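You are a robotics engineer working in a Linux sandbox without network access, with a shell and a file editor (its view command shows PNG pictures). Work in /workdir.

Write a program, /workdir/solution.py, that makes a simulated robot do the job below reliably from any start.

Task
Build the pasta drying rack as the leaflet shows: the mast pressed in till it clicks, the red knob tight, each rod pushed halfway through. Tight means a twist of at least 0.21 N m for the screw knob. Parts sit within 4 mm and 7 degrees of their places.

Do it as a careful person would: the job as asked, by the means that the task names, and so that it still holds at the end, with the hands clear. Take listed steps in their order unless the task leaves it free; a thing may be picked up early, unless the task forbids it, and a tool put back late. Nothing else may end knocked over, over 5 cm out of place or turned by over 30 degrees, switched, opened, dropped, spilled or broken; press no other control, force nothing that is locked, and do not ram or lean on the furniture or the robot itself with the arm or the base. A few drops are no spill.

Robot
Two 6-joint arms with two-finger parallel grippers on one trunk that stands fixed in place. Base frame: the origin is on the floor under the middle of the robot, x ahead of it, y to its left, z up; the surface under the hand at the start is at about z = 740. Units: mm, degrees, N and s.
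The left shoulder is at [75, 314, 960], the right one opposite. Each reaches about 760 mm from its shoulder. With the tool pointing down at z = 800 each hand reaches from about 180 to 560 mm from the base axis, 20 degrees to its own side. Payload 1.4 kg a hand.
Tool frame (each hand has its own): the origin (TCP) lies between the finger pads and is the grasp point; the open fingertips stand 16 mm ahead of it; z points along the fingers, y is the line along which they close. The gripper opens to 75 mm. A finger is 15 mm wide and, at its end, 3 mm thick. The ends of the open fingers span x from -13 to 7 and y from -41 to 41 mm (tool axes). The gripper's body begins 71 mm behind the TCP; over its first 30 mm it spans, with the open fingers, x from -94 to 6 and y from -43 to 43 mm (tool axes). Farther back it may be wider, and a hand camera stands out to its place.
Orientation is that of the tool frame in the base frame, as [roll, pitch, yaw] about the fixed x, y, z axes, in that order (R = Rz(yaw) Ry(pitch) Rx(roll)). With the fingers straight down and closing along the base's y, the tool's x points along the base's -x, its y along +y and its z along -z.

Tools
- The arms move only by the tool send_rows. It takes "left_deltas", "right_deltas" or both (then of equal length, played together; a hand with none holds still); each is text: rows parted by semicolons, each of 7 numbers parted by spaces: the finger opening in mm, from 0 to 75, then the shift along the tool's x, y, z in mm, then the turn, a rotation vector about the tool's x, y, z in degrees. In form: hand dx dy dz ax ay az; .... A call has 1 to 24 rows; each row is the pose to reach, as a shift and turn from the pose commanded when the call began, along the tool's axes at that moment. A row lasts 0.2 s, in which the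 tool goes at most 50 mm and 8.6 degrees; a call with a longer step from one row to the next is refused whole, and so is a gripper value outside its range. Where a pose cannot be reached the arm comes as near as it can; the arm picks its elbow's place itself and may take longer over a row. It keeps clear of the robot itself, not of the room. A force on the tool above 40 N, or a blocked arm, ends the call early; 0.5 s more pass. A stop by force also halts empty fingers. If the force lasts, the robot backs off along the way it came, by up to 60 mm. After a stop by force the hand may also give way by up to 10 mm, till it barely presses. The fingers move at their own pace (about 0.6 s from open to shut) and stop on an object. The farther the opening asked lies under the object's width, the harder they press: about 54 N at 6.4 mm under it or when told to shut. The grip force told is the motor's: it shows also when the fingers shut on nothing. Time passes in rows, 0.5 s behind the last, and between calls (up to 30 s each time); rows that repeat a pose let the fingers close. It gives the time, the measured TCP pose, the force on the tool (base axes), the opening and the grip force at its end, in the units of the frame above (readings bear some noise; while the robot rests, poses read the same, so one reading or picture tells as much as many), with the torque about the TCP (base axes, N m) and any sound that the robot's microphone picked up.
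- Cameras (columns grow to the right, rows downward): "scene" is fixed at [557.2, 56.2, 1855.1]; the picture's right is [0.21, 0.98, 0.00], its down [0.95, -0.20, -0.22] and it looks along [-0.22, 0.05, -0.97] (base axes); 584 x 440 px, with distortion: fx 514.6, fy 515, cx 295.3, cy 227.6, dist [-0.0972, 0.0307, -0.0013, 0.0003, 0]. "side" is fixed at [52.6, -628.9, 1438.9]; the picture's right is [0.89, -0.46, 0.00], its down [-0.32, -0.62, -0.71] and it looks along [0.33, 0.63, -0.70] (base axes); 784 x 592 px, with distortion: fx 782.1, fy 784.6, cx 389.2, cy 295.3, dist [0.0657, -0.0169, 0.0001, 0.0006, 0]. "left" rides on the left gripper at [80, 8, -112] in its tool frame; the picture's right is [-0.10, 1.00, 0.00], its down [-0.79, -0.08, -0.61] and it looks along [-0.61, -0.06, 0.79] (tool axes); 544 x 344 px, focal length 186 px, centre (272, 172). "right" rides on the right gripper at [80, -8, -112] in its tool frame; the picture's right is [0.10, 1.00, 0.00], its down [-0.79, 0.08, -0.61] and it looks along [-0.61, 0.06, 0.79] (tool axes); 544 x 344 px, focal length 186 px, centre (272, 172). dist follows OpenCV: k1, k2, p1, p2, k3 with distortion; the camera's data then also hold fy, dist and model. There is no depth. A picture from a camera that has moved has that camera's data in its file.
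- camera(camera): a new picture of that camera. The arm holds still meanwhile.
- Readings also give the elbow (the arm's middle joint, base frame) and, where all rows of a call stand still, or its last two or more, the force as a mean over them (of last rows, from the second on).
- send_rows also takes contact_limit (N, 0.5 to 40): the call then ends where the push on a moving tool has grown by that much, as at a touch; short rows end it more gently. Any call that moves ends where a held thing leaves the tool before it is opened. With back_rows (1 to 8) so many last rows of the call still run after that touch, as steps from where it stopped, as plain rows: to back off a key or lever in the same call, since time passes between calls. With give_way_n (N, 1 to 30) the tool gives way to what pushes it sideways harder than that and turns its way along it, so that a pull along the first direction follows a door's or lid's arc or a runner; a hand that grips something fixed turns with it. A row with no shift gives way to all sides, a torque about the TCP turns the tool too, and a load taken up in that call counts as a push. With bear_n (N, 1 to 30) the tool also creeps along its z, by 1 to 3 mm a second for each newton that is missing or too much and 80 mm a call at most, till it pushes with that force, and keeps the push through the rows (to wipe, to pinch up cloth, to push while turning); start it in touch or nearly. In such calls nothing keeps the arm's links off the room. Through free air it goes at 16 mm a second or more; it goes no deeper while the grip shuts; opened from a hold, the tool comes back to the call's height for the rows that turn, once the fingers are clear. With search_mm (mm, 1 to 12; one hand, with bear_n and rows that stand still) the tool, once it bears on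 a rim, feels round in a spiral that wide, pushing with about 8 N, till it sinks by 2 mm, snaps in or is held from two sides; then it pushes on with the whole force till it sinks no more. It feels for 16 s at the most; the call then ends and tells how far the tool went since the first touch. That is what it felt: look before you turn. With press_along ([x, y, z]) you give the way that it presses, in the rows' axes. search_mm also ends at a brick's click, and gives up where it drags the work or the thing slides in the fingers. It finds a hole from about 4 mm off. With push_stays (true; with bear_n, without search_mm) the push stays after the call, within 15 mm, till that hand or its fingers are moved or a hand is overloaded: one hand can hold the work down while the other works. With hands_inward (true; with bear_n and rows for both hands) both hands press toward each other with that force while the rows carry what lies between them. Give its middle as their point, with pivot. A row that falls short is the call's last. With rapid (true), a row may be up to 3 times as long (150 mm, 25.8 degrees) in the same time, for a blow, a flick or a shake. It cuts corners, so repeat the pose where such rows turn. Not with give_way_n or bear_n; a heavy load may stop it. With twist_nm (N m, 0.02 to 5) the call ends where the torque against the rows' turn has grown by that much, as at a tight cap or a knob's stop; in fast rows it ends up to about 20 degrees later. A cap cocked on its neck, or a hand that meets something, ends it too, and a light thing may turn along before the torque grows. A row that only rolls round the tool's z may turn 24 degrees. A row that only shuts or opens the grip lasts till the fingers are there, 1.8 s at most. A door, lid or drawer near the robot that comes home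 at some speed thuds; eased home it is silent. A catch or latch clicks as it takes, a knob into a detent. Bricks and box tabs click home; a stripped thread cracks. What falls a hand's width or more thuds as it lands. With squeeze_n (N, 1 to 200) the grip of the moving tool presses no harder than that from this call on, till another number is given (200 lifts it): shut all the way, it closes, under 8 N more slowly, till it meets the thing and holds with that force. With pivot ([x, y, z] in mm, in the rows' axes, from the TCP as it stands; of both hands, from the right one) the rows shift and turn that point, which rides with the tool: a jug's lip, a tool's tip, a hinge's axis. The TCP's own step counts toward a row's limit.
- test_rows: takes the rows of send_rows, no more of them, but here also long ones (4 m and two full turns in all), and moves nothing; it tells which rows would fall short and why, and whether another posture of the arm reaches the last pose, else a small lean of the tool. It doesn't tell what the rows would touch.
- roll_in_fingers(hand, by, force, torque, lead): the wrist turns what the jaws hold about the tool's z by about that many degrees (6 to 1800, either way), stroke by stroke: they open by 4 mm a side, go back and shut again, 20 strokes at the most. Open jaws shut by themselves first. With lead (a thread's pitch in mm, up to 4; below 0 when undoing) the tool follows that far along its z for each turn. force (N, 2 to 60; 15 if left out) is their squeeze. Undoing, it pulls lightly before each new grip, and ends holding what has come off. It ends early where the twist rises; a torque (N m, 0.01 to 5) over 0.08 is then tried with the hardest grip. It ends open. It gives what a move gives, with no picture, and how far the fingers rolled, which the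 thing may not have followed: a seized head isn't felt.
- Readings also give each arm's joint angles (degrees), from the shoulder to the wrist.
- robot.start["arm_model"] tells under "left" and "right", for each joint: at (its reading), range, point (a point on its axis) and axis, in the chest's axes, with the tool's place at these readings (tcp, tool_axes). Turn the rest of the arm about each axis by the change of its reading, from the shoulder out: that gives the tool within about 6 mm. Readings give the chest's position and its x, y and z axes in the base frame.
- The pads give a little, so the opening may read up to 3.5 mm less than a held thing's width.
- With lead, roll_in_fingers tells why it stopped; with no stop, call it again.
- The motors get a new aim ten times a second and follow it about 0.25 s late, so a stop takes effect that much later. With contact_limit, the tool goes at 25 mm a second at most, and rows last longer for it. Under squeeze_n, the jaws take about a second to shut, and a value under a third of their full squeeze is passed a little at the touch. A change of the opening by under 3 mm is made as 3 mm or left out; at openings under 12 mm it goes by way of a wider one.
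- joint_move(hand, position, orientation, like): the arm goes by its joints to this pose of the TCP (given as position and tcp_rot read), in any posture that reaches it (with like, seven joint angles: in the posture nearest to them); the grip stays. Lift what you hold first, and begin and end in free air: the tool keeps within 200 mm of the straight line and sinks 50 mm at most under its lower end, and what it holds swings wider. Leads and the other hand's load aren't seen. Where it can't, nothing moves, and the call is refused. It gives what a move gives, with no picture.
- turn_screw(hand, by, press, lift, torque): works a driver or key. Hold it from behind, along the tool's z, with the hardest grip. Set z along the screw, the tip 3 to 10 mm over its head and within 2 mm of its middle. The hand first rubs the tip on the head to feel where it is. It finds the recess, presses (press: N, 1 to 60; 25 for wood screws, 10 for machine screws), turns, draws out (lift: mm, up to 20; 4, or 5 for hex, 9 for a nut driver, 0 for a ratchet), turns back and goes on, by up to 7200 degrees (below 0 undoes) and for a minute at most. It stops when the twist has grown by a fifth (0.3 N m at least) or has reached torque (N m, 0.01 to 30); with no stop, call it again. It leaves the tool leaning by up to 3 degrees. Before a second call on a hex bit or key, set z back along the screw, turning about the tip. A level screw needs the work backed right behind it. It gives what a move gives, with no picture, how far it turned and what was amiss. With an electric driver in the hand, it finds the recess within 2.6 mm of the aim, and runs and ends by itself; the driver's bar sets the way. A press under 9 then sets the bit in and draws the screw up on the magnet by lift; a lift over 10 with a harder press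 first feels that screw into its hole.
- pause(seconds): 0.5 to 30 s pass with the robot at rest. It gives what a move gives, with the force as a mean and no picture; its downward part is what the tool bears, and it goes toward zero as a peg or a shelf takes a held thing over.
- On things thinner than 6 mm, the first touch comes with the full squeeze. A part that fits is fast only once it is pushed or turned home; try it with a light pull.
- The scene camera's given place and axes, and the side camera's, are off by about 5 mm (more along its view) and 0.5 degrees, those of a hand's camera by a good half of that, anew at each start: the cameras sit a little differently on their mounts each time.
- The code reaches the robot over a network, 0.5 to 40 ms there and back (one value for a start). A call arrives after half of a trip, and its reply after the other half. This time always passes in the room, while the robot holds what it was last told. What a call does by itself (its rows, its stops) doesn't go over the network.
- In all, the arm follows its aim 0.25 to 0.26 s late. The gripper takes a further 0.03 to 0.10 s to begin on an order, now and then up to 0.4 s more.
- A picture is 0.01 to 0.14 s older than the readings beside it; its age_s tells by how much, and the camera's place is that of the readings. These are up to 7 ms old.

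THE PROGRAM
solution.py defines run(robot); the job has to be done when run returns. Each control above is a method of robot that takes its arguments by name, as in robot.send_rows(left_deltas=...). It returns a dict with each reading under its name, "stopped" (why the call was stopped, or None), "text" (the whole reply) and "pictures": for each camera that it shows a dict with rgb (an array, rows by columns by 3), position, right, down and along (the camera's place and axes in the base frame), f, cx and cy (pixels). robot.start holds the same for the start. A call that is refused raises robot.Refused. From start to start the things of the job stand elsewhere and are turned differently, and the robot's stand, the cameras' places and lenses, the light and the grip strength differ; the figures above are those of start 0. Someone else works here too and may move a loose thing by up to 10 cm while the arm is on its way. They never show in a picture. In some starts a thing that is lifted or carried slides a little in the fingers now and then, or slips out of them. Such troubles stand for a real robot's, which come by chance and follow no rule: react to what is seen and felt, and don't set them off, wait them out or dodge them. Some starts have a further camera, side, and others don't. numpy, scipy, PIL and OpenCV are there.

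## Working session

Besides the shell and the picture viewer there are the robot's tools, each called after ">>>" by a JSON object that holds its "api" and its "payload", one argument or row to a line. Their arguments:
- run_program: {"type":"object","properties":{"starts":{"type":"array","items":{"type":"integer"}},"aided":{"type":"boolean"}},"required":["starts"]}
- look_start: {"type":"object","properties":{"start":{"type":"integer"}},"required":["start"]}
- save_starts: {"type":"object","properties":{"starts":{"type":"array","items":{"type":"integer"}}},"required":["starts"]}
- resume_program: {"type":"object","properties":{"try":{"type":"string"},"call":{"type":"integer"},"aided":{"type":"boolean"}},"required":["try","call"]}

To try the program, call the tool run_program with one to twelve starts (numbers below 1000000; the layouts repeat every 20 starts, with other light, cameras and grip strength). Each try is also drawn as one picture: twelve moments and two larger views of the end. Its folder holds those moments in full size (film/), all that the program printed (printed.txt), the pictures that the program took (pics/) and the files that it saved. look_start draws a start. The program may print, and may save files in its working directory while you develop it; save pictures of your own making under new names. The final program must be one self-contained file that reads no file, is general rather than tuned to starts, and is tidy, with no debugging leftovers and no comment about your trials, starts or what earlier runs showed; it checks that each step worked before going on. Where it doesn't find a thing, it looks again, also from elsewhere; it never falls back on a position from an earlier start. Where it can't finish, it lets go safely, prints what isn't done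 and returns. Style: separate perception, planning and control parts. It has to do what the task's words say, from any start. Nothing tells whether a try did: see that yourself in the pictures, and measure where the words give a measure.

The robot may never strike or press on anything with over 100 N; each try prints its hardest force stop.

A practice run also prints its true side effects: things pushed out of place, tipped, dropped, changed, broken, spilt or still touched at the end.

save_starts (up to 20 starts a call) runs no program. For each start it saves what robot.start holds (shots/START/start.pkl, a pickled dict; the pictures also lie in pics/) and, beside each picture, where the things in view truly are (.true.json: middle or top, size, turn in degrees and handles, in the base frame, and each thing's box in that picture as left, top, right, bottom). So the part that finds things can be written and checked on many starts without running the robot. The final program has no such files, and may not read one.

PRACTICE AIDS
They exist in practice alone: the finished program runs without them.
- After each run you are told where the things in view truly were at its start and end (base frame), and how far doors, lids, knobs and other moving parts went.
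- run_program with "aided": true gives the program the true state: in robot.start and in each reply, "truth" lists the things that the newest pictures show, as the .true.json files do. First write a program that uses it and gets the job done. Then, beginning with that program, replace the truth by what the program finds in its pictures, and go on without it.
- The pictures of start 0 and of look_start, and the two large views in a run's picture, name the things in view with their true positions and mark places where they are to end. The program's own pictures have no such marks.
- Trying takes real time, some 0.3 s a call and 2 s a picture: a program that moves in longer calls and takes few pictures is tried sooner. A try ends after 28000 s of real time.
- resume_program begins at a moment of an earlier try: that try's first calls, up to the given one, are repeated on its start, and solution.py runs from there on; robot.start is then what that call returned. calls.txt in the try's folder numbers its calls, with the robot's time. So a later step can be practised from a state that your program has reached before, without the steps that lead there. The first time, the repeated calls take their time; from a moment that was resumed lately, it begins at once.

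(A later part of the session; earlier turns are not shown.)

```bash
cd /workdir; grep -v " pic \|trials" runs/032_start85/log.txt | cut -c1-190
```

```text
 821 1320.8 stroke -1 before: yaw 20 dyaw 0 z 1073.0 rel 7 turned 43.24 dz 0.43 gap 7.31 
 824 1322.6 yaw 63 dyaw 43 z 1073.0 rel 50
 825 1324.3 stroke left 9.36 48 [20.76 -95.24]
 845 1363.1   gap True 6.17
 862 1402.7   gap True 4.83
 880 1445.4   gap True 3.48
 898 1486.9   gap True 2.30
 917 1526.0   gap True 1.39
 938 1572.0   gap True 0.23
 957 1602.8   twists [0.00 0.02 0.06 0.02 0.06 0.02 0.03 0.03 0.04 0.03 0.04 0.05 0.04 0.04 0.06]
 975 1632.1   twists [0.00 0.05 0.02 0.03 0.04 0.03 0.06 0.02 0.06 0.05 0.06 0.04 0.06 0.06 0.07]
 994 1662.6   twists [0.00 0.05 0.05 0.04 0.07 0.09 0.06 0.08 0.07 0.09 0.08 0.09 0.09 0.10 0.10]
 997 1664.4   gap True 0.15
1016 1694.8   twists [0.00 0.04 0.05 0.08 0.09 0.05 0.09 0.06 0.07 0.05 0.08 0.06 0.10 0.10 0.09]
1034 1724.5   twists [0.00 0.10 0.12 0.09 0.08 0.11 0.09 0.11 0.13 0.08 0.15 0.15 0.10 0.10 0.13]
1043 1738.4   twists [0.00 0.16 0.09 0.16 0.51 0.60]
1049 1742.0 yaw -148 dyaw 149 z 1065.0 rel 28
1049 1742.0 END cpu 3 real 781
1049 1742.0 mem 130
```

```bash
cd /workdir && cat tmp/q7.py; ./py tmp/q7.py 2>&1 | tail -40; head -c 1500 runs/028_start85/first.txt; ls runs/028_start85/st | head
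```

```text
from dev import *
Dev.level=0
T={78:(147,127,179,'f'),79:(41,-39,176,'f'),80:(36,13,62,'f'),82:(-51,-41,177,'f'),87:(-45,-123,-91,'f'),88:(138,130,-89,'f'),93:(21,-66,-98,'f'),94:(-100,-112,-90,'f'),
   81:(-119,27,179,'S'),83:(-116,32,-89,'S'),84:(49,-160,-85,'S'),85:(162,24,-88,'S')}
for s,(y0,y1,m,reg) in T.items():
    r=f'028_start{s}'; L=lambda n:load_state(f'/workdir/runs/{r}/state_step{n:02d}.pkl',None)
    j=L(1); k0=heading([p for p in j.bench.parts if p.kind=='knob'][0].pose[:3,0])
    j=L(11); n11=Dev.n; k1=heading(j.stack[-1].pose[:3,0]); j=L(12); n12=Dev.n
    st,log=walk(r); tot=0; prev=None; strokes=[]
    for n,k,c in log[n11:n12]:
        for side in ('left','right'):
            if side+'_deltas' in k:
                h=heading(read_pose(c,side)[:3,2]); op=float(k[side+'_deltas'].split()[0])
                if op==0 and prev is not None: tot+=wrapped(h-prev)
                prev=h
    at=wrapped(y0+k1-k0); exact=tot+wrapped(y1-at-tot)
    print(s,reg,'yaw at release rel mast %4.0f (mod90 %2.0f)'%(wrapped(at-m),(at-m)%90),'end %4.0f'%wrapped(y1-m),'hand total %.0f exact %.0f'%(tot,exact), 'calls',n11,n12)
78 f yaw at release rel mast  -12 (mod90 78) end  -52 hand total -2008 exact -1840 calls 304 467
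79 f yaw at release rel mast  178 (mod90 88) end  145 hand total -2038 exact -2193 calls 338 475
80 f yaw at release rel mast   -8 (mod90 82) end  -49 hand total -2031 exact -2201 calls 346 510
82 f yaw at release rel mast -169 (mod90 11) end  142 hand total -1922 exact -1849 calls 349 509
87 f yaw at release rel mast    2 (mod90  2) end  -32 hand total -2098 exact -2194 calls 387 559
88 f yaw at release rel mast  -93 (mod90 87) end -141 hand total -2200 exact -2208 calls 325 475
93 f yaw at release rel mast   80 (mod90 80) end   32 hand total -2023 exact -1848 calls 334 512
94 f yaw at release rel mast   25 (mod90 25) end  -22 hand total -2158 exact -2207 calls 384 591
81 S yaw at release rel mast   61 (mod90 61) end -152 hand total -2387 exact -2373 calls 327 545
83 S yaw at release rel mast  -21 (mod90 69) end  121 hand total -2332 exact -2378 calls 300 536
84 S yaw at release rel mast  125 (mod90 35) end  -75 hand total -2190 exact -2360 calls 278 546
85 S yaw at release rel mast  -59 (mod90 31) end  112 hand total -2374 exact -2349 calls 396 609
10020_confirm.pkl
0026_inspect.pkl
0028_inspect.pkl
0035_confirm.pkl
0037_confirm.pkl
0044_inspect.pkl
0048_inspect.pkl
0054_inspect.pkl
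0070_confirm.pkl
0082_confirm.pkl
```

```bash
cd /workdir && for r in 029_start85 030_start79; do grep -v " pic \|trials\|  fz" runs/$r/log.txt | cut -c1-200; done; grep -n "knob\|mast\|collar" src/b_parts.py
```

```text
 615 1004.8 truth [('screw', 24.0, 1065.0), ('round', 154.0, 1048.0), ('long ', 88.0, 1031.0), ('marbl', 2.0, 755.0)]
 632 1031.3 stroke -1 [-0.03 -0.07 -0.05 -0.07 -0.06 -0.08 -0.10 -0.13 -0.07 -0.08 -0.10 -0.10 -0.10 -0.07]
 635 1034.7 truth [('screw', 79.0, 1065.0), ('round', 166.0, 1048.0), ('long ', 96.0, 1032.0), ('marbl', 2.0, 755.0)]
 652 1061.2 stroke -1 [-0.09 -0.06 -0.08 -0.06 -0.05 -0.08 -0.06 -0.06 -0.06 -0.08 -0.05 -0.04 -0.06 -0.07]
 655 1064.6 truth [('screw', 135.0, 1066.0), ('round', 169.0, 1048.0), ('long ', 96.0, 1032.0), ('marbl', 2.0, 755.0)]
 672 1091.6 stroke -1 [-0.03 -0.04 -0.04 -0.06 -0.06 -0.03 -0.05 -0.01 -0.04 -0.08 -0.10 -0.05 -0.07 -0.03]
 675 1095.0 truth [('screw', -170.0, 1066.0), ('round', 171.0, 1048.0), ('long ', 96.0, 1032.0), ('marbl', 2.0, 755.0)]
 690 1120.0 stroke -1 [0.02 -0.03 -0.03 -0.07 -0.09 -0.05 -0.03 0.01 -0.03 -0.02 -0.07 -0.06 -0.08 -0.03]
 693 1123.4 truth [('screw', -113.0, 1066.0), ('round', 171.0, 1049.0), ('long ', 95.0, 1032.0), ('marbl', 2.0, 755.0)]
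 709 1149.1 stroke -1 [-0.01 0.01 -0.05 -0.03 0.00 -0.04 -0.03 -0.04 -0.02 -0.02 -0.03 -0.04 0.00 -0.03]
 712 1150.7 truth [('screw', -56.0, 1066.0), ('round', 171.0, 1049.0), ('long ', 95.0, 1032.0), ('marbl', 2.0, 755.0)]
 727 1176.2 stroke 1 [0.01 0.03 0.04 0.05 0.01 0.01 0.01 0.07 0.05 0.04 0.08 0.06 0.02 0.05]
 730 1179.6 truth [('screw', -112.0, 1066.0), ('round', 171.0, 1049.0), ('long ', 95.0, 1032.0), ('marbl', 2.0, 755.0)]
 747 1206.0 stroke 1 [0.01 0.01 0.02 0.04 0.04 0.02 0.05 0.06 0.07 0.06 0.05 0.05 0.04 0.03]
 750 1209.4 truth [('screw', -170.0, 1066.0), ('round', 164.0, 1048.0), ('long ', 89.0, 1032.0), ('marbl', 2.0, 755.0)]
 767 1235.9 stroke 1 [0.07 0.03 0.05 0.11 0.09 0.09 0.09 0.07 0.11 0.07 0.04 0.10 0.06 0.09]
 770 1239.3 truth [('screw', 134.0, 1066.0), ('round', 161.0, 1048.0), ('long ', 88.0, 1032.0), ('marbl', 2.0, 755.0)]
 785 1264.8 stroke 1 [0.09 0.07 0.08 0.09 0.06 0.08 0.08 0.06 0.11 0.13 0.08 0.11 0.10 0.13]
 788 1268.2 truth [('screw', 78.0, 1065.0), ('round', 158.0, 1048.0), ('long ', 88.0, 1032.0), ('marbl', 2.0, 755.0)]
 805 1294.7 stroke 1 [0.11 0.15 0.11 0.14 0.10 0.12 0.14 0.15 0.15 0.15 0.12 0.15 0.10 0.56]
 808 1298.1 truth [('screw', 25.0, 1065.0), ('round', 153.0, 1048.0), ('long ', 88.0, 1031.0), ('marbl', 1.0, 755.0)]
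 812 1302.4 stroke 1 [0.64]
 815 1305.9 truth [('screw', 23.0, 1065.0), ('round', 152.0, 1048.0), ('long ', 86.0, 1031.0), ('marbl', 0.0, 755.0)]
 830 1331.4 stroke -1 [-0.05 -0.07 -0.10 -0.05 -0.09 -0.07 -0.12 -0.07 -0.08 -0.06 -0.07 -0.07 -0.12 -0.07]
 833 1334.8 truth [('screw', 79.0, 1065.0), ('round', 163.0, 1048.0), ('long ', 94.0, 1032.0), ('marbl', 0.0, 755.0)]
 850 1361.7 stroke -1 [-0.10 -0.08 -0.05 -0.06 -0.09 -0.08 -0.12 -0.06 -0.07 -0.07 -0.07 -0.09 -0.05 -0.08]
 853 1365.1 truth [('screw', 135.0, 1066.0), ('round', 166.0, 1048.0), ('long ', 94.0, 1032.0), ('marbl', 0.0, 755.0)]
 868 1390.5 stroke -1 [-0.05 -0.05 -0.06 -0.05 -0.11 -0.06 -0.06 -0.07 -0.07 -0.11 -0.07 -0.02 -0.02 -0.09]
 871 1393.9 truth [('screw', -170.0, 1066.0), ('round', 168.0, 1048.0), ('long ', 94.0, 1032.0), ('marbl', 0.0, 755.0)]
 887 1420.1 stroke -1 [-0.04 -0.05 -0.03 -0.06 -0.06 -0.05 -0.04 0.00 -0.03 -0.01 0.01 -0.05 -0.03 -0.09]
 890 1423.5 truth [('screw', -114.0, 1066.0), ('round', 169.0, 1049.0), ('long ', 94.0, 1032.0), ('marbl', 0.0, 755.0)]
 906 1449.8 stroke -1 [-0.05 -0.05 -0.03 -0.06 -0.03 -0.02 -0.03 -0.03 -0.01 -0.03 -0.01 -0.04 -0.01 -0.07]
 909 1451.4 truth [('screw', -57.0, 1066.0), ('round', 169.0, 1049.0), ('long ', 94.0, 1032.0), ('marbl', 0.0, 755.0)]
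 926 1477.8 stroke 1 [0.04 0.06 0.03 0.02 0.01 0.02 0.04 0.01 0.01 0.05 0.04 0.02 0.04 0.00]
 929 1481.2 truth [('screw', -113.0, 1066.0), ('round', 168.0, 1049.0), ('long ', 93.0, 1032.0), ('marbl', 0.0, 755.0)]
 945 1506.9 stroke 1 [0.03 0.03 0.06 0.03 0.03 0.06 0.04 0.04 0.04 0.04 0.03 0.06 0.04 0.06]
 948 1510.3 truth [('screw', -170.0, 1066.0), ('round', 162.0, 1048.0), ('long ', 87.0, 1032.0), ('marbl', 0.0, 755.0)]
 965 1536.8 stroke 1 [0.06 0.03 0.06 0.08 0.06 0.06 0.05 0.10 0.05 0.09 0.09 0.08 0.04 0.08]
 968 1540.2 truth [('screw', 134.0, 1066.0), ('round', 159.0, 1048.0), ('long ', 86.0, 1032.0), ('marbl', 0.0, 755.0)]
 985 1567.1 stroke 1 [0.09 0.10 0.06 0.08 0.11 0.07 0.09 0.08 0.11 0.08 0.07 0.10 0.12 0.10]
 988 1570.5 truth [('screw', 77.0, 1065.0), ('round', 156.0, 1048.0), ('long ', 86.0, 1032.0), ('marbl', 0.0, 755.0)]
1005 1597.0 stroke 1 [0.13 0.09 0.10 0.14 0.10 0.15 0.10 0.09 0.13 0.16 0.11 0.16 0.10 0.43]
1008 1600.4 truth [('screw', 22.0, 1065.0), ('round', 151.0, 1048.0), ('long ', 86.0, 1031.0), ('marbl', 0.0, 755.0)]
1012 1605.2 stroke 1 [0.60]
1015 1607.0 truth [('screw', 21.0, 1065.0), ('round', 150.0, 1048.0), ('long ', 85.0, 1031.0), ('marbl', -1.0, 755.0)]
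1015 1607.0 END cpu 4 real 1542
1015 1607.0 mem 105
 481  792.1 truth [('screw', -39.0, 1066.0), ('round', 158.0, 1048.0), ('long ', -94.0, 1032.0), ('marbl', 176.0, 755.0)]
 496  817.4 stroke -1 [-0.32 -0.31 -0.25 -0.26 -0.21 -0.15 -0.11 -0.11 -0.07 -0.02 -0.05 -0.04 -0.02 -0.04]
 499  820.8 truth [('screw', 16.0, 1066.0), ('round', 159.0, 1048.0), ('long ', -94.0, 1032.0), ('marbl', 176.0, 755.0)]
 515  847.3 stroke -1 [0.01 -0.04 0.01 -0.03 -0.01 0.01 0.00 -0.01 -0.02 -0.04 -0.03 -0.01 -0.02 -0.01]
 518  850.7 truth [('screw', 72.0, 1066.0), ('round', 159.0, 1049.0), ('long ', -94.0, 1032.0), ('marbl', 176.0, 755.0)]
 535  877.4 stroke -1 [0.02 -0.02 -0.05 -0.01 -0.02 -0.01 -0.03 0.02 -0.03 -0.03 -0.02 -0.01 -0.01 0.00]
 538  880.8 truth [('screw', 127.0, 1066.0), ('round', 159.0, 1049.0), ('long ', -94.0, 1032.0), ('marbl', 176.0, 755.0)]
 553  906.0 stroke -1 [-0.01 -0.01 -0.01 -0.02 0.00 -0.02 -0.04 0.01 -0.05 -0.01 -0.04 -0.04 -0.03 -0.04]
 556  909.4 truth [('screw', -177.0, 1067.0), ('round', 159.0, 1049.0), ('long ', -94.0, 1032.0), ('marbl', 176.0, 755.0)]
 572  935.4 stroke -1 [-0.04 -0.02 -0.03 0.00 -0.01 0.00 -0.06 0.02 -0.04 -0.04 -0.01 -0.04 -0.05 -0.02]
 575  937.5 truth [('screw', -122.0, 1067.0), ('round', 159.0, 1049.0), ('long ', -94.0, 1032.0), ('marbl', 176.0, 755.0)]
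 590  963.3 stroke 1 [0.02 0.04 0.02 0.03 -0.01 0.02 0.03 0.00 0.03 0.02 0.06 0.01 -0.01 0.06]
 593  966.7 truth [('screw', -176.0, 1067.0), ('round', 159.0, 1049.0), ('long ', -94.0, 1032.0), ('marbl', 176.0, 755.0)]
 608  992.5 stroke 1 [-0.01 0.04 0.00 0.02 0.02 0.04 0.01 0.01 0.01 0.02 0.03 0.03 0.04 0.04]
 611  995.9 truth [('screw', 128.0, 1066.0), ('round', 159.0, 1049.0), ('long ', -94.0, 1032.0), ('marbl', 176.0, 755.0)]
 626 1021.6 stroke 1 [0.07 0.04 -0.01 0.03 0.02 0.00 -0.01 0.01 0.04 0.03 0.02 -0.04 0.01 0.01]
 629 1025.1 truth [('screw', 72.0, 1066.0), ('round', 159.0, 1049.0), ('long ', -94.0, 1032.0), ('marbl', 176.0, 755.0)]
 645 1051.0 stroke 1 [0.02 0.06 0.02 0.05 0.00 0.00 0.05 0.03 0.06 0.01 0.02 0.06 0.04 0.05]
 648 1054.5 truth [('screw', 15.0, 1066.0), ('round', 159.0, 1048.0), ('long ', -94.0, 1032.0), ('marbl', 176.0, 755.0)]
 663 1079.8 stroke 1 [0.02 0.04 0.06 0.09 0.08 0.13 0.19 0.17 0.20 0.27 0.32 0.37 0.41 0.43]
 666 1081.6 truth [('screw', -38.0, 1066.0), ('round', 156.0, 1048.0), ('long ', -96.0, 1032.0), ('marbl', 175.0, 755.0)]
 681 1106.9 stroke -1 [-0.37 -0.29 -0.24 -0.17 -0.19 -0.16 -0.12 -0.10 -0.09 -0.02 -0.03 -0.05 -0.03 0.04]
 684 1110.3 truth [('screw', 17.0, 1066.0), ('round', 157.0, 1048.0), ('long ', -96.0, 1032.0), ('marbl', 175.0, 755.0)]
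 700 1137.0 stroke -1 [-0.01 -0.01 -0.02 -0.07 -0.01 -0.03 -0.01 -0.02 0.01 -0.03 -0.04 0.00 -0.02 0.00]
 703 1140.4 truth [('screw', 73.0, 1066.0), ('round', 157.0, 1049.0), ('long ', -96.0, 1032.0), ('marbl', 175.0, 755.0)]
 718 1165.6 stroke -1 [0.01 -0.03 -0.03 -0.04 -0.04 -0.03 -0.06 -0.01 0.01 -0.04 0.01 0.00 -0.01 0.01]
 721 1169.0 truth [('screw', 129.0, 1066.0), ('round', 157.0, 1049.0), ('long ', -95.0, 1032.0), ('marbl', 175.0, 755.0)]
 736 1194.7 stroke -1 [0.00 0.01 0.03 0.00 -0.03 0.02 -0.03 -0.01 -0.02 0.00 0.00 -0.02 -0.01 0.00]
 739 1198.2 truth [('screw', -174.0, 1067.0), ('round', 157.0, 1049.0), ('long ', -95.0, 1032.0), ('marbl', 176.0, 755.0)]
 755 1224.6 stroke -1 [0.00 -0.02 -0.06 -0.01 -0.03 -0.05 0.01 0.00 -0.03 -0.02 -0.02 -0.02 0.01 -0.02]
 758 1226.5 truth [('screw', -120.0, 1067.0), ('round', 157.0, 1049.0), ('long ', -95.0, 1032.0), ('marbl', 176.0, 755.0)]
 773 1251.7 stroke 1 [0.03 0.00 -0.02 0.02 0.03 -0.01 0.04 0.00 0.03 0.03 0.04 0.03 0.03 0.05]
 776 1255.1 truth [('screw', -175.0, 1067.0), ('round', 157.0, 1049.0), ('long ', -95.0, 1032.0), ('marbl', 176.0, 755.0)]
 791 1280.8 stroke 1 [0.02 0.06 0.03 0.03 0.00 0.01 0.01 0.03 0.01 0.03 -0.01 0.03 0.00 0.03]
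 794 1284.3 truth [('screw', 128.0, 1066.0), ('round', 157.0, 1049.0), ('long ', -95.0, 1032.0), ('marbl', 175.0, 755.0)]
 809 1309.7 stroke 1 [0.05 0.02 0.01 0.02 0.00 0.00 0.01 0.01 0.04 0.04 0.01 0.04 0.00 0.04]
 812 1313.1 truth [('screw', 72.0, 1066.0), ('round', 157.0, 1049.0), ('long ', -95.0, 1032.0), ('marbl', 175.0, 755.0)]
 827 1338.8 stroke 1 [0.01 0.02 0.03 0.02 0.01 0.03 0.02 0.01 0.02 0.06 0.03 0.06 -0.01 0.03]
 830 1342.3 truth [('screw', 16.0, 1066.0), ('round', 157.0, 1048.0), ('long ', -95.0, 1032.0), ('marbl', 175.0, 755.0)]
 847 1369.5 stroke 1 [0.04 0.04 0.04 0.06 0.08 0.10 0.15 0.18 0.23 0.21 0.27 0.32 0.39 0.42]
 850 1372.9 truth [('screw', -37.0, 1066.0), ('round', 156.0, 1048.0), ('long ', -96.0, 1032.0), ('marbl', 175.0, 755.0)]
 852 1375.8 stroke 1 [0.46]
 855 1377.6 truth [('screw', -39.0, 1066.0), ('round', 156.0, 1048.0), ('long ', -96.0, 1032.0), ('marbl', 175.0, 755.0)]
 855 1377.6 END cpu 3 real 1320
 855 1377.6 mem 104
107:    "mast": Shape(WOOD).add_box(both(10.2), both(10.2), (0, TENON), (2, 2, 0.5), top=False)
112:    "collar": Shape(BROWN).add_drum(20, (0, COLLAR_HEIGHT), count=40)
114:    "knob": Shape(RED).add_drum(9.8, (0, 7.8), top=False).add_drum(15.8, (7.8, 21), top=False)
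122:WEIGHTS = {"mast": 1.05, "short block": 0.4, "medium block": 0.55, "long block": 0.7, "spacer": 0.08, "collar": 0.07,
123:           "knob": 0.2, "rod": 0.13}
124:ROUND = ("collar", "knob", "rod")
125:KIT = ["foot", "mast", *BLOCK_LENGTH, "spacer", "spacer", "collar", "knob"] + ["rod"] * 6
142:LIES = [Lie("foot", period=90), Lie("mast", (0, 90, 0), 360), Lie("rod", (0, 90, 0), lift=12),
143:        Lie("spacer", period=90), Lie("collar", period=0), Lie("knob", period=0),
146:        Lie("knob", (0, 180, 0), 0, usual=False), Lie("knob", (0, 90, 0), 360, usual=False)]
```

```bash
cd /workdir && cat tmp/dry.py; cat tmp/dryall.sh; cat sub.py; cat tmp/e31.py; grep -n "def difference" -A8 src/a_geometry.py; cat src/j_skills.py
```

```text
# kinematic dry run of the whole job on true places: finds planning failures
from dev import *
import time, traceback
Dev.pics=False; Dev.level=0; G['save_state']=lambda *a,**k:None
VERB=os.environ.get('V')
def dry(s,stop=99):
    st,j,tr=shot(s); w=j.fitter; b=w.bench; out=[]; T=time.process_time()
    for a in w.arms: a.hand.set_motors(a.hand.motors_for(FOLDED+((60 if a.side=='left' else -60),0,0,0,0,0)))
    st2=shot(s)[1].fitter; st2.bench.map_table(st2.rig.picture('scene',st['pictures']['scene'])); b.table,b.leaflet=st2.bench.table,st2.bench.leaflet
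    if s%20 in (1,7): b.leaflet=Body('leaflet',shift(575,-80,740)@rot_y(30))
    things=[]
    for f in glob.glob(f'/workdir/shots/{s}/pics/*.true.json'):
        d=json.load(open(f))
        for t in truth_bodies(d['things'] if isinstance(d,dict) else d):
            if not any(np.linalg.norm(t.middle-u.middle)<5 for u in things): things.append(t)
    for t in things:
        b.parts.append(t); b.lay(t,[l for l in LIES if l.kind==t.kind][0],t.pose if t.kind not in('mast','rod') else t.pose)
        if t.kind in ('mast','rod'): pass
    rods=b.loose('rod'); mid=np.mean([r.middle for r in rods],0); b.rest=Body('rod rest',shift(*mid[:2],TABLE_Z)@rot_z(heading(rods[0].pose[:3,2])+90))
    if b.missing: out.append('MISSING %s'%b.missing)
    def say(*a): 
        out.append(' '.join('%.0f'%x if isinstance(x,float) else str(x) for x in a))
        if VERB: print('   ',out[-1],flush=True)
    def follow(a,wp,*x,**k):
        wp=np.array(wp).reshape(-1,6)
        if np.isnan(wp).any(): raise Setback('out of reach (nan)')
        if a.hand.leeway(wp).min()<-0.5: say('!limit',[f.name for f in traceback.extract_stack()[-4:-1]],a.hand.leeway(wp).min())
        a.hand.set_motors(a.hand.motors_for(wp[-1])); a.hand.set_motors(a.hand.motors_for(wp[-1])); a.hand.opening=a.opening or a.hand.opening
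    Arm.follow=follow; Arm.slacken=lambda a:None; Arm.trim=lambda a,p,*x,**k: follow(a,[a.hand.angles_for(p)])
    def opening(a,o): a.opening=o; a.hand.opening=o or 30
    Arm.set_opening=opening
    def close_on(w,a,part,plan): follow(a,[a.hand.angles_for(part.pose@plan.grip)]); a.opening=0; a.hand.opening=plan.width
    Worker.close_on=close_on; Worker.confirm=lambda *a:True; Worker.inspect=lambda *a:True; Worker.survey=lambda *a:None; Worker.look_round=lambda w,*a,**k:[w.park(a) for a in w.arms if not a.held]
    Bench.observe=lambda *a,**k:[]; Bench.foresee=lambda b,arm,angles,joint,p,c:np.arange(len(p))*1.0+1
    def nt(*a,level=1):
        if a[0]=='take': say('take',a[1][:6],a[2][0],a[3])
        elif a[0]=='approach': say('->',a[2][0],a[3],'stop%.0f'%a[5] if a[5]>1 else '')
        elif a[0]=='goal': say('goal',a[1].round(),a[2],'from',a[4][:2].round(),a[5],a[6],a[7] and '%.0f %s'%a[7])
        elif a[0]=='set down': say('SET',a[3][:2].round())
        elif a[0]=='stroke': say('stroke',a[1][0],a[3],a[4][0]-a[4][1])
        elif str(a[0]).startswith('SETBACK'): say('\n   ',*a)
    G['note']=nt
    def press(w,a,joint): w.advance(a,joint,5); w.release(a,joint)
    G['sees']=lambda *a,**k:True; Bench.lose=lambda *a:None
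    Fitter.press=press; Fitter.draw_tight=lambda *a:0.5; Fitter.run_down=lambda w,a,knob,s: setattr(knob,'offset',shift(0,0,-1)@knob.offset) or True
    if not hasattr(Worker,'drag0'): Worker.drag0=Worker.drag
    Worker.drag=lambda w,p,d:(say('DRAG',p.kind,p.middle[:2].round(),d.way[:2].round(),d.score,d.force),w.drag0(p,d))
    G['TRIES']=2; G['print']=lambda *a:say('\n   ',*a)
    if stop<99:
        steps=list(j.steps())[:stop]; j.steps=lambda: steps
    try: j.do()
    except Exception: say(traceback.format_exc())
    print(s,"cpu %.0f"%(time.process_time()-T),"|".join(out).replace('| ->','->'),flush=True)
    return j
if __name__=='__main__':
    for s in map(int,sys.argv[1:]): dry(s)
#!/bin/bash
# usage: dryall.sh starts...   -> tmp/dry_out.txt
cd /workdir; rm -f tmp/dry_?.txt; a=(); b=(); i=0; for s in "$@"; do if (( i++ % 2 )); then b+=($s); else a+=($s); fi; done
./py tmp/dry.py ${a[@]} > tmp/dry_a.txt 2>&1 & ./py tmp/dry.py ${b[@]} > tmp/dry_b.txt 2>&1; wait
cat tmp/dry_a.txt tmp/dry_b.txt > tmp/dry_out.txt
python3 - <<'P'
import re
for blk in re.split(r'\n(?=\d+ cpu)',open('/workdir/tmp/dry_out.txt').read()):
    head=blk.split(' ',3)[:3]; items=re.split(r'\|',blk)
    low=[i.strip() for i in items if re.search(r' -([3-9]\d|2[5-9])\b',i) and i.strip().startswith(('take','->'))]
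    odd=[re.sub(r'\s+',' ',i)[:150] for i in items if any(w in i for w in ('SETBACK','DRAG','!limit','Traceback','MISSING'))]
    print(*head,'OK' if 'is built' in blk else 'FAIL','sets',blk.count('SET '),low,odd)
P
def sub(f,a,b,n=1):
    f='/workdir/'+(f if '/' in f or f.endswith('.py') else [x for x in __import__('glob').glob('src/%s_*.py'%f,root_dir='/workdir')][0])
    s=open(f).read(); assert a in s,(f,a); open(f,'w').write(s.replace(a,b,n))
def between(f,a,b,new):
    f='/workdir/'+(f if '/' in f or f.endswith('.py') else [x for x in __import__('glob').glob('src/%s_*.py'%f,root_dir='/workdir')][0])
    s=open(f).read(); i=s.index(a); k=s.index(b,i+1) if b else len(s); open(f,'w').write(s[:i]+new+s[k:])
def main(robot):
    j = Job(robot); j.do()
    k = int(os.getcwd().split('start')[-1])
    if k % 2 and getattr(j, 'done', 0) == 19:
        joint = j.rods[k // 2 % 6]; note('TEST recentre', k // 2 % 6)
        try: j.fitter.recentre(joint)
        except Setback as e: note('SETBACK test', e)
        j.fitter.stand_down()
80:def difference(a, b):
81-    """Shift and turn (base axes, about the pose's own origin) that take pose b to pose a."""
82-    return np.r_[a[:3, 3] - b[:3, 3], rotvec_of(a[:3, :3] @ b[:3, :3].T)]
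83-
84-
85-def nudged(pose, step):
86-    moved = pose.copy()
87-    moved[:3, :3] = turn(step[3:])[:3, :3] @ pose[:3, :3]
88-    moved[:3, 3] += step[:3]


# =====================================================================================
# Control: moving about, looking round and handling parts
# =====================================================================================

SURVEY = ((340, 330, 10, -12), (360, 120, -50, 5), (450, 230, 15, 18), (270, 200, -80, -10), (300, 470, 20, -20),
          (260, 60, -20, -25), (480, 400, 0, 20), (450, 60, -20, 25))
GOOD_PLAN, PAD_GIVE = -24, 0.6
ELBOW_ROOM = Shape(MAT).add_solid(drum(150, both(50)))


class Worker:
    """The skills that all the steps share."""

    def __init__(self, robot):
        self.rig = Rig(robot)
        self.bench, self.estimator, self.arms = Bench(self.rig), self.rig.estimator, list(self.rig.arms.values())

    def load(self, arm):
        return load_balls(arm.held, arm.held.offset) if arm.held else ()

    def go(self, arm, angles, opening=None, sweep=()):
        """Takes the arm to a posture by a clear path. The other arm makes way for that, and for the sweep of tool poses."""
        if np.isnan(angles).any():
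            raise Setback("out of reach")
        opening, other = arm.opening if opening is None else opening, self.rig.other(arm)
        if opening < arm.opening and self.bench.room(arm).clearance(arm.hand.angles, opening) > TRANSIT_MARGIN:
            arm.set_opening(opening)
        widest, postures = max(arm.hand.opening, opening), np.vstack([angles, *map(arm.hand.angles_for, sweep)])
        postures, load = postures[~np.isnan(postures).any(1)], self.load(arm)
        gaps = [Room(arm.hand, bodies).clearance(postures, widest, load) for bodies in (arm_bodies(other.hand), [])]
        coming = [body for posture in postures for body in arm_bodies(arm.hand, posture, widest)]
        coming += [arm.held.at(arm.hand.pose_at(posture) @ arm.held.offset) for posture in postures if arm.held]
        if (gaps[0] < np.minimum(gaps[1], TRANSIT_MARGIN) - 0.5).any():
            self.park(other, coming)
        if travel(angles, arm.hand.angles) < 15 and opening == arm.opening:
            return
        path = self.bench.room(arm).path(arm.hand.angles, angles, widest, load)
        if path is None:
            self.park(other, coming)
            path = self.bench.room(arm).path(arm.hand.angles, angles, widest, load)
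        if path is None:
            arm.hand.barred.append(angles)
            raise Unplannable("no clear path")
        arm.opening = opening
        arm.follow(path[1:], 0.8 if arm.held else 1.0)

    def park(self, arm, coming=()):
        """Folds the arm up, clear of what is coming, where it hides least of the table from the scene camera."""
        if np.abs(arm.hand.angles - FOLDED)[1:4].max() < 6 and not coming:
            return
        room, outward = self.bench.room(arm), 1 if arm.side == "left" else -1
        spots = np.stack(np.meshgrid(*np.linspace(*self.bench.table, 16).T, TABLE_Z), -1).reshape(-1, 3)
        eye, options = self.rig.cameras["scene"].pose[:3, 3], []
        for swing in range(0, 91, 15):
            angles = FOLDED + (outward * swing, 0, 0, 0, 0, 0)
            if room.without([], coming).clearance(angles, arm.hand.opening, self.load(arm)) > TRANSIT_MARGIN + 3:
                options.append((hidden(eye, spots, arm_bodies(arm.hand, angles), 15).sum() + swing / 40, swing, angles))
        for *_, angles in sorted(options)[:3]:
            path = room.path(arm.hand.angles, angles, arm.hand.opening, self.load(arm))
            if path is not None:
                arm.follow(path[1:])
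                return
        raise Unplannable("no clear path to fold the arm")

    def withdraw(self, arm, distance=HOVER):
        """Draws the open hand straight away from what it has let go of."""
        pose = arm.hand.pose
        ways = unit([-pose[:3, 2], EZ, EZ - pose[:3, 2], -pose[:3, 2] * (1, 1, 0.1), -pose[:3, 2] - pose[:3, 0], -pose[:3, 0]])
        lines = np.array([[shift(*way * distance * share) @ pose for share in (0.2, 0.45, 0.7, 1)] for way in ways])
        angles = arm.hand.angles_for(lines)
        gaps = self.bench.room(arm).clearance(angles, arm.hand.opening, floor=False).reshape(lines.shape[:2])
        worths = np.minimum(gaps.min(1), 4) * 4 + np.minimum(gaps[:, -1], 14) + np.minimum(arm.hand.leeway(angles).min(1), 3) * 4
        arm.line(lines[(worths - 0.3 * np.arange(len(ways))).argmax(), -1], free=False)

    def look_round(self, first=False, thorough=True):
        """Looks for the missing parts: with the scene camera, then, if thorough, with the hands' from more and more places."""
        bench, free = self.bench, [arm for arm in self.arms if thorough and not arm.held]
        for arm in self.arms:
            with contextlib.suppress(Unplannable):
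                self.park(arm)
        picture = self.rig.picture("scene")
        if first:
            bench.map_table(picture)
        bench.observe(pictures=[picture])
        bench.search(picture, any_lie=not first)
        for arm in free:
            mirror = 1 if arm.side == "left" else -1
            for number, (x, y, azimuth, tilt) in enumerate(SURVEY):
                if not bench.missing and not (first and number < 3):
                    break
                angles = arm.hand.angles_for(shift(x, mirror * y, TABLE_Z + 170) @ tool_axes(mirror * azimuth, tilt))
                if arm.hand.leeway(angles) > 4 and bench.room(arm).clearance(angles, MAX_OPENING) > 20:
                    with contextlib.suppress(Unplannable):
                        self.go(arm, angles)
                    for edges in bench.observe(arm.side):
                        if edges.support()[1] > 100:
                            bench.review(edges)
                            bench.search(edges.picture, any_lie=not first)
            with contextlib.suppress(Unplannable):
                self.park(arm)

    def survey(self):
        self.bench.map_table(self.rig.picture("scene", self.rig.robot.start["pictures"]["scene"]))
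        if self.bench.table is None:
            raise Setback("the table doesn't show")
        self.look_round(first=True)

    def find(self, kind):
        """The lying parts of a kind, sought afresh if there are none."""
        if not self.bench.loose(kind):
            self.look_round()
        if not self.bench.loose(kind):
            raise Setback(f"the {kind} can't be found")
        return self.bench.loose(kind)

    def confirm(self, arm, part, distance=2.5, angle=3):
        """Looks at a lying part from close by. Tells whether it is still there; if not, seeks it round about."""
        before, middle = part.pose, part.middle
        self.bench.unsettle(part, distance, angle)
        picture = self.rig.picture(arm.side)
        if not sees(self.bench.observe(pictures=[picture], unsure=self.bench.with_riders(part)), part):
            self.bench.lose(part)
        if self.bench.astray:
            self.bench.search(picture, (middle[:2] - 260, middle[:2] + 260), any_lie=True)
        miss = difference(part.pose @ shift(*part.shape.middle), before @ shift(*part.shape.middle))
        return part in self.bench.lies and np.linalg.norm(miss[:3]) < 10 and np.linalg.norm(miss[3:]) < 10

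    def close_on(self, arm, part, plan):
        """Trims the hand to its grip on the part and shuts the fingers. They open again unless they meet the width planned."""
        hand, tool = arm.hand, part.pose @ plan.grip
        arm.trim(tool, (0, 0, 12), (1.2, 1.2, 0.8, 2, 2, 2), tries=3)
        note('at grip', difference(hand.pose, tool))  # dev
        if np.linalg.norm(difference(hand.pose, tool)[:3]) > 7:
            self.withdraw(arm)
            raise Setback(f"the fingers can't take hold of the {part.kind}")
        arm.set_opening(0)
        note('grip width', hand.opening, plan.width)  # dev
        surplus = hand.opening + PAD_GIVE - plan.width
        crosswise = part.kind == "spacer" and not self.bench.lies[part].usual and 1.1 < abs(surplus) < 3
        if crosswise:
            self.bench.lay(part, self.bench.lies[part], shift(*part.middle) @ rot_z(90) @ shift(*-part.middle) @ part.pose)
        if crosswise or not -4.5 < surplus < 3:
            arm.set_opening(min(MAX_OPENING, max(open_width(plan.width), hand.opening + 12)))
            self.withdraw(arm)
            if part in self.bench.lies and not crosswise:
                self.bench.lose(part)
            raise Setback(f"the {part.kind} doesn't lie as it seemed to")

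    def take(self, part, plan):
        """Grips a lying part as planned and lifts it."""
        arm = self.rig.arms[plan.side]
        note('take', part.kind, plan.side, plan.score, plan.grip[:3, 3], (part.pose @ plan.grip)[:3, 2])  # dev
        self.go(arm, arm.hand.angles_for(way_up(part.pose @ plan.grip)[-1]), open_width(plan.width), [part.pose @ plan.grip])
        if not self.confirm(arm, part):
            raise Setback(f"the {part.kind} has been moved")
        tool, above, _ = way_up(part.pose @ plan.grip)
        if self.bench.room(arm).clearance(arm.hand.angles_for(np.array([tool, above])), arm.opening, floor=False).min() < -2:
            raise Setback(f"the hand has no room at the {part.kind}")
        arm.line(above, 0.7)
        arm.line(shift(0, 0, 2) @ tool, 0.35)
        self.close_on(arm, part, plan)
        self.hold(arm, part)
        arm.lifted = True
        arm.follow(arm.hand.angles_for(way_up(tool)[1:]), 0.5)
        self.inspect(arm)
        return arm

    def hold(self, arm, part):
        """From now on the part rides on the hand, squared and centred by the fingers."""
        arm.held, arm.width = part, arm.hand.opening
        self.bench.lies.pop(part, None)
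        self.estimator.hand_over(part, arm.hand)
        self.estimator.loosen(part, (0.7, 4, 0.7, 3, 1, 3), arm.hand.pose)
        across = part.offset[:3, np.abs(part.offset[1, :3]).argmax()]
        if part.kind in ROUND and abs(part.offset[1, 2]) < 0.7:
            across = unit(EY - part.offset[:3, 2] * part.offset[1, 2])
        squared = turn(np.degrees(cross(across, EY) * np.sign(across[1]))) @ part.offset
        squared[1, 3] -= place(squared, part.shape.middle)[1]
        self.estimator.assume(part, arm.hand.pose @ squared, (99, 0.6, 99, 0.8, 99, 0.8), arm.hand, arm.hand.pose)

    def inspect(self, arm, *cameras):
        """Measures how the held part sits in the fingers, with the hand's camera and others. Gives the pictures' edges."""
        part = arm.held
        arm.check_hold()
        before = part.offset  # dev
        edges = self.bench.observe_held(part, [self.rig.picture(name) for name in (arm.side, *cameras)])
        note('in hand', difference(part.offset, before), np.array([one.support(part) for one in edges]).ravel())  # dev
        return edges

    def let_go(self, arm, parent=None):
        """Opens the fingers; the part stays where it is."""
        arm.lifted = False
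        arm.slacken()
        self.estimator.hand_over(arm.held, parent)
        arm.held = None
        arm.set_opening(open_width(arm.width))

    def delivery(self, arm, destination):
        """The plan for taking the held part to a destination with the grip as it is."""
        grip = Grips(inverse(arm.held.offset)[None], np.array([arm.width]), np.zeros(1))
        return best_delivery(self.bench.room(arm, other_arm=False), arm.held, grip, destination)

    def set_down(self, arm, places):
        """Puts the held part on the table, at one of the places."""
        part, plan = arm.held, self.delivery(arm, places)
        if not plan:
            raise Setback(f"no place for the {part.kind}")
        hover, lying = places.poses[plan.variant]
        note('set down', part.kind, plan.score, lying[:3, 3])  # dev
        self.go(arm, arm.hand.angles_for(hover @ plan.grip), sweep=[lying @ plan.grip])
        self.inspect(arm)
        tool = lying @ inverse(part.offset)
        arm.line(shift(0, 0, 6) @ tool)
        arm.trim(shift(0, 0, 3) @ tool, part.offset[:3, 3], (6, 6, 1.5, 1.5, 1.5, 5), tries=2)
        arm.line(shift(0, 0, -1.5) @ tool, 0.15, free=False)
        self.let_go(arm)
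        self.bench.lay(part, places.lie, shift(*(part.pose - lying)[:3, 3]) @ lying)
        self.withdraw(arm)
        self.confirm(arm, part)

    def drag(self, part, drag):
        """Draws a part along the table with the shut fingertips, and finds it again."""
        arm, above = self.rig.arms[drag.side], shift(0, 0, RISE)
        hook = inverse(part.pose) @ drag.tool
        note('drag', part.kind, drag.side, drag.score, drag.tool[:3, 3], drag.tool[:3, 2], drag.way, drag.force)  # dev
        for neighbour in drag.bumps:
            self.clear_away(neighbour, [*swept(part, shift(*drag.way) @ part.pose), Body("room", shift(*part.middle), shape=ELBOW_ROOM)])
        self.go(arm, arm.hand.angles_for(above @ drag.tool), 0, [drag.tool, shift(*drag.way) @ drag.tool])
        self.bench.observe(arm.side)
        if part not in self.bench.lies:
            raise Setback(f"the {part.kind} has been moved")
        tool = shift(*(part.pose @ hook - drag.tool)[:3, 3]) @ drag.tool
        start, push = shift(0, 0, 2 * drag.force) @ tool, arm.pushing(-drag.force * EZ, (0, 0, 16))
        arm.line(start, 0.35)
        arm.trim(start, (0, 0, 16), (2.5, 2.5, 1.5, 4, 4, 4), tries=2)
        arm.line(tool, 0.2, push=push, free=False)
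        arm.line(shift(*drag.way) @ tool, 0.25, push=push, free=False)
        arm.line(shift(*drag.way - 5 * unit(drag.way) + RISE * EZ) @ tool, free=False)
        self.bench.lay(part, self.bench.lies[part], shift(*drag.way) @ part.pose)
        self.bench.lose(part)
        self.look_round()

    def put_aside(self, arm, destination=None):
        """Lays the held part on the table, at best the steady way and where it can be gripped for the destination."""
        for lie, onward in itertools.product(table_lies(arm.held.kind), dict.fromkeys((destination, None))):
            places = staging(self.bench.rooms(), arm.held, lie, onward, self.bench.table)
            if places and self.delivery(arm, places):
                return self.set_down(arm, places)
        raise Setback(f"no place for the {arm.held.kind}")

    def move_for(self, part, destination=None, keep_clear=()):
        return best_move(self.bench.rooms(), part, self.bench.lies[part], destination, self.bench.table, keep_clear)

    def clear_away(self, part, keep_clear):
        """Moves a lying part to a free place."""
        if part not in self.bench.lies:
            raise Setback(f"the {part.kind} has been moved")
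        move = self.move_for(part, keep_clear=keep_clear)
        if not move:
            raise Unplannable(f"the {part.kind} is in the way")
        self.set_down(self.take(part, move.plan), move.places)

    def fetch(self, kind, destination):
        """Gets a part into a hand, by a grip that will do for the destination. A part that lies badly is first laid anew."""
        for arm in (arm for arm in self.arms if arm.held):
            if arm.held.kind == kind and self.delivery(arm, destination):
                return arm
            self.put_aside(arm, destination if arm.held.kind == kind else None)
        for moves in range(6):
            parts, rooms = self.find(kind), self.bench.rooms()
            plans = {part: best_plan(rooms, part, destination) for part in parts}
            parts.sort(key=lambda part: -plans[part].score if plans[part] else -3 * HOPELESS)
            part, plan = parts[0], plans[parts[0]]
            if plan and plan.score > GOOD_PLAN - 8 * moves:
                return self.take(part, plan)
            detour = best_of(self.move_for(part, destination) for part in parts[:2])
            note('fetch', kind, plan and plan.score, detour and detour.score)  # dev
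            loose = [one for one in self.bench.lies if one.kind != "foot"]
            if plan and (not detour or detour.score < plan.score + 4):
                return self.take(part, plan)
            if detour:
                self.set_down(self.take(detour.part, detour.plan), detour.places)
            elif neighbour := hindrance(rooms, part, loose):
                self.clear_away(neighbour, [Body("room", shift(*part.middle), shape=ELBOW_ROOM)])
            elif drag := best_drag(rooms, part, self.bench.table, loose):
                self.drag(part, drag)
            else:
                break
        raise Setback(f"the {kind} can't be gripped")

    def disengage(self, arm):
        """After a setback: notes whether the load is gone, opens empty fingers and gets away from what is near."""
        if arm.dropped:
            self.bench.lay(arm.held, table_lies(arm.held.kind)[0], arm.held.pose)
            self.bench.lose(arm.held)
            arm.held = None
        arm.slacken()
        if not arm.held and arm.opening < 10:
            arm.set_opening(open_width(max(arm.hand.opening, 21)))
        if self.bench.room(arm).clearance(arm.hand.angles, arm.hand.opening, self.load(arm)) < 4:
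            self.withdraw(arm)

    def recover(self, afresh):
        """Gets ready for another try at a step; afresh, with empty hands and a new look at everything."""
        for arm in self.arms:
            self.disengage(arm)
        if self.bench.astray or afresh:
            self.look_round()
        for arm in self.arms:
            if afresh and (part := arm.held):
                self.put_aside(arm)
                self.bench.lose(part)
                self.look_round()

    def stand_down(self):
        """Leaves the hands empty and clear, as far as that can be done."""
        for action, arm in itertools.product((self.disengage, self.put_aside, self.park), self.arms):
            with contextlib.suppress(Setback):
                if arm.held or action != self.put_aside:
                    action(arm)

    def watch(self, arm, joint, elsewhere=False):
        """Brings the other hand's camera to where it best shows the joint's two parts meet. Gives the cameras that watch."""
        watcher, lefts = self.rig.other(arm), np.linspace(joint.stop, joint.length, 4)
        above = ["scene"] * int(joint.sideways)
        sweep = [body for left in lefts for body in arm_bodies(arm.hand, arm.hand.angles_for(joint.tool(left)), open_width(arm.width))]
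        room = self.bench.room(watcher, also=sweep + [joint.part.at(joint.pose(left)) for left in lefts])
        postures = viewpoints(room, watcher.camera.offset, place(joint.pose(joint.depth), joint.nose), joint.way)
        costs = self.bench.foresee(arm, arm.hand.angles_for(joint.tool(joint.depth + 4)), joint, postures, [watcher.side, *above])
        note('doubts', np.sort(costs)[[0, len(costs) // 2, -1]] if len(costs) else None)  # dev
        ways = travel(postures, watcher.hand.angles)
        costs = costs * (1 + np.minimum(ways, 200) / 1500 + elsewhere * (ways < 40))
        for angles in postures[np.argsort(costs)[:4]]:
            path = self.bench.room(watcher).path(watcher.hand.angles, angles, watcher.hand.opening)
            if path is not None:
                if travel(angles, watcher.hand.angles) > 1:
                    watcher.follow(path[1:])
                return [watcher.side, *above]
        self.park(watcher)
        return above
```

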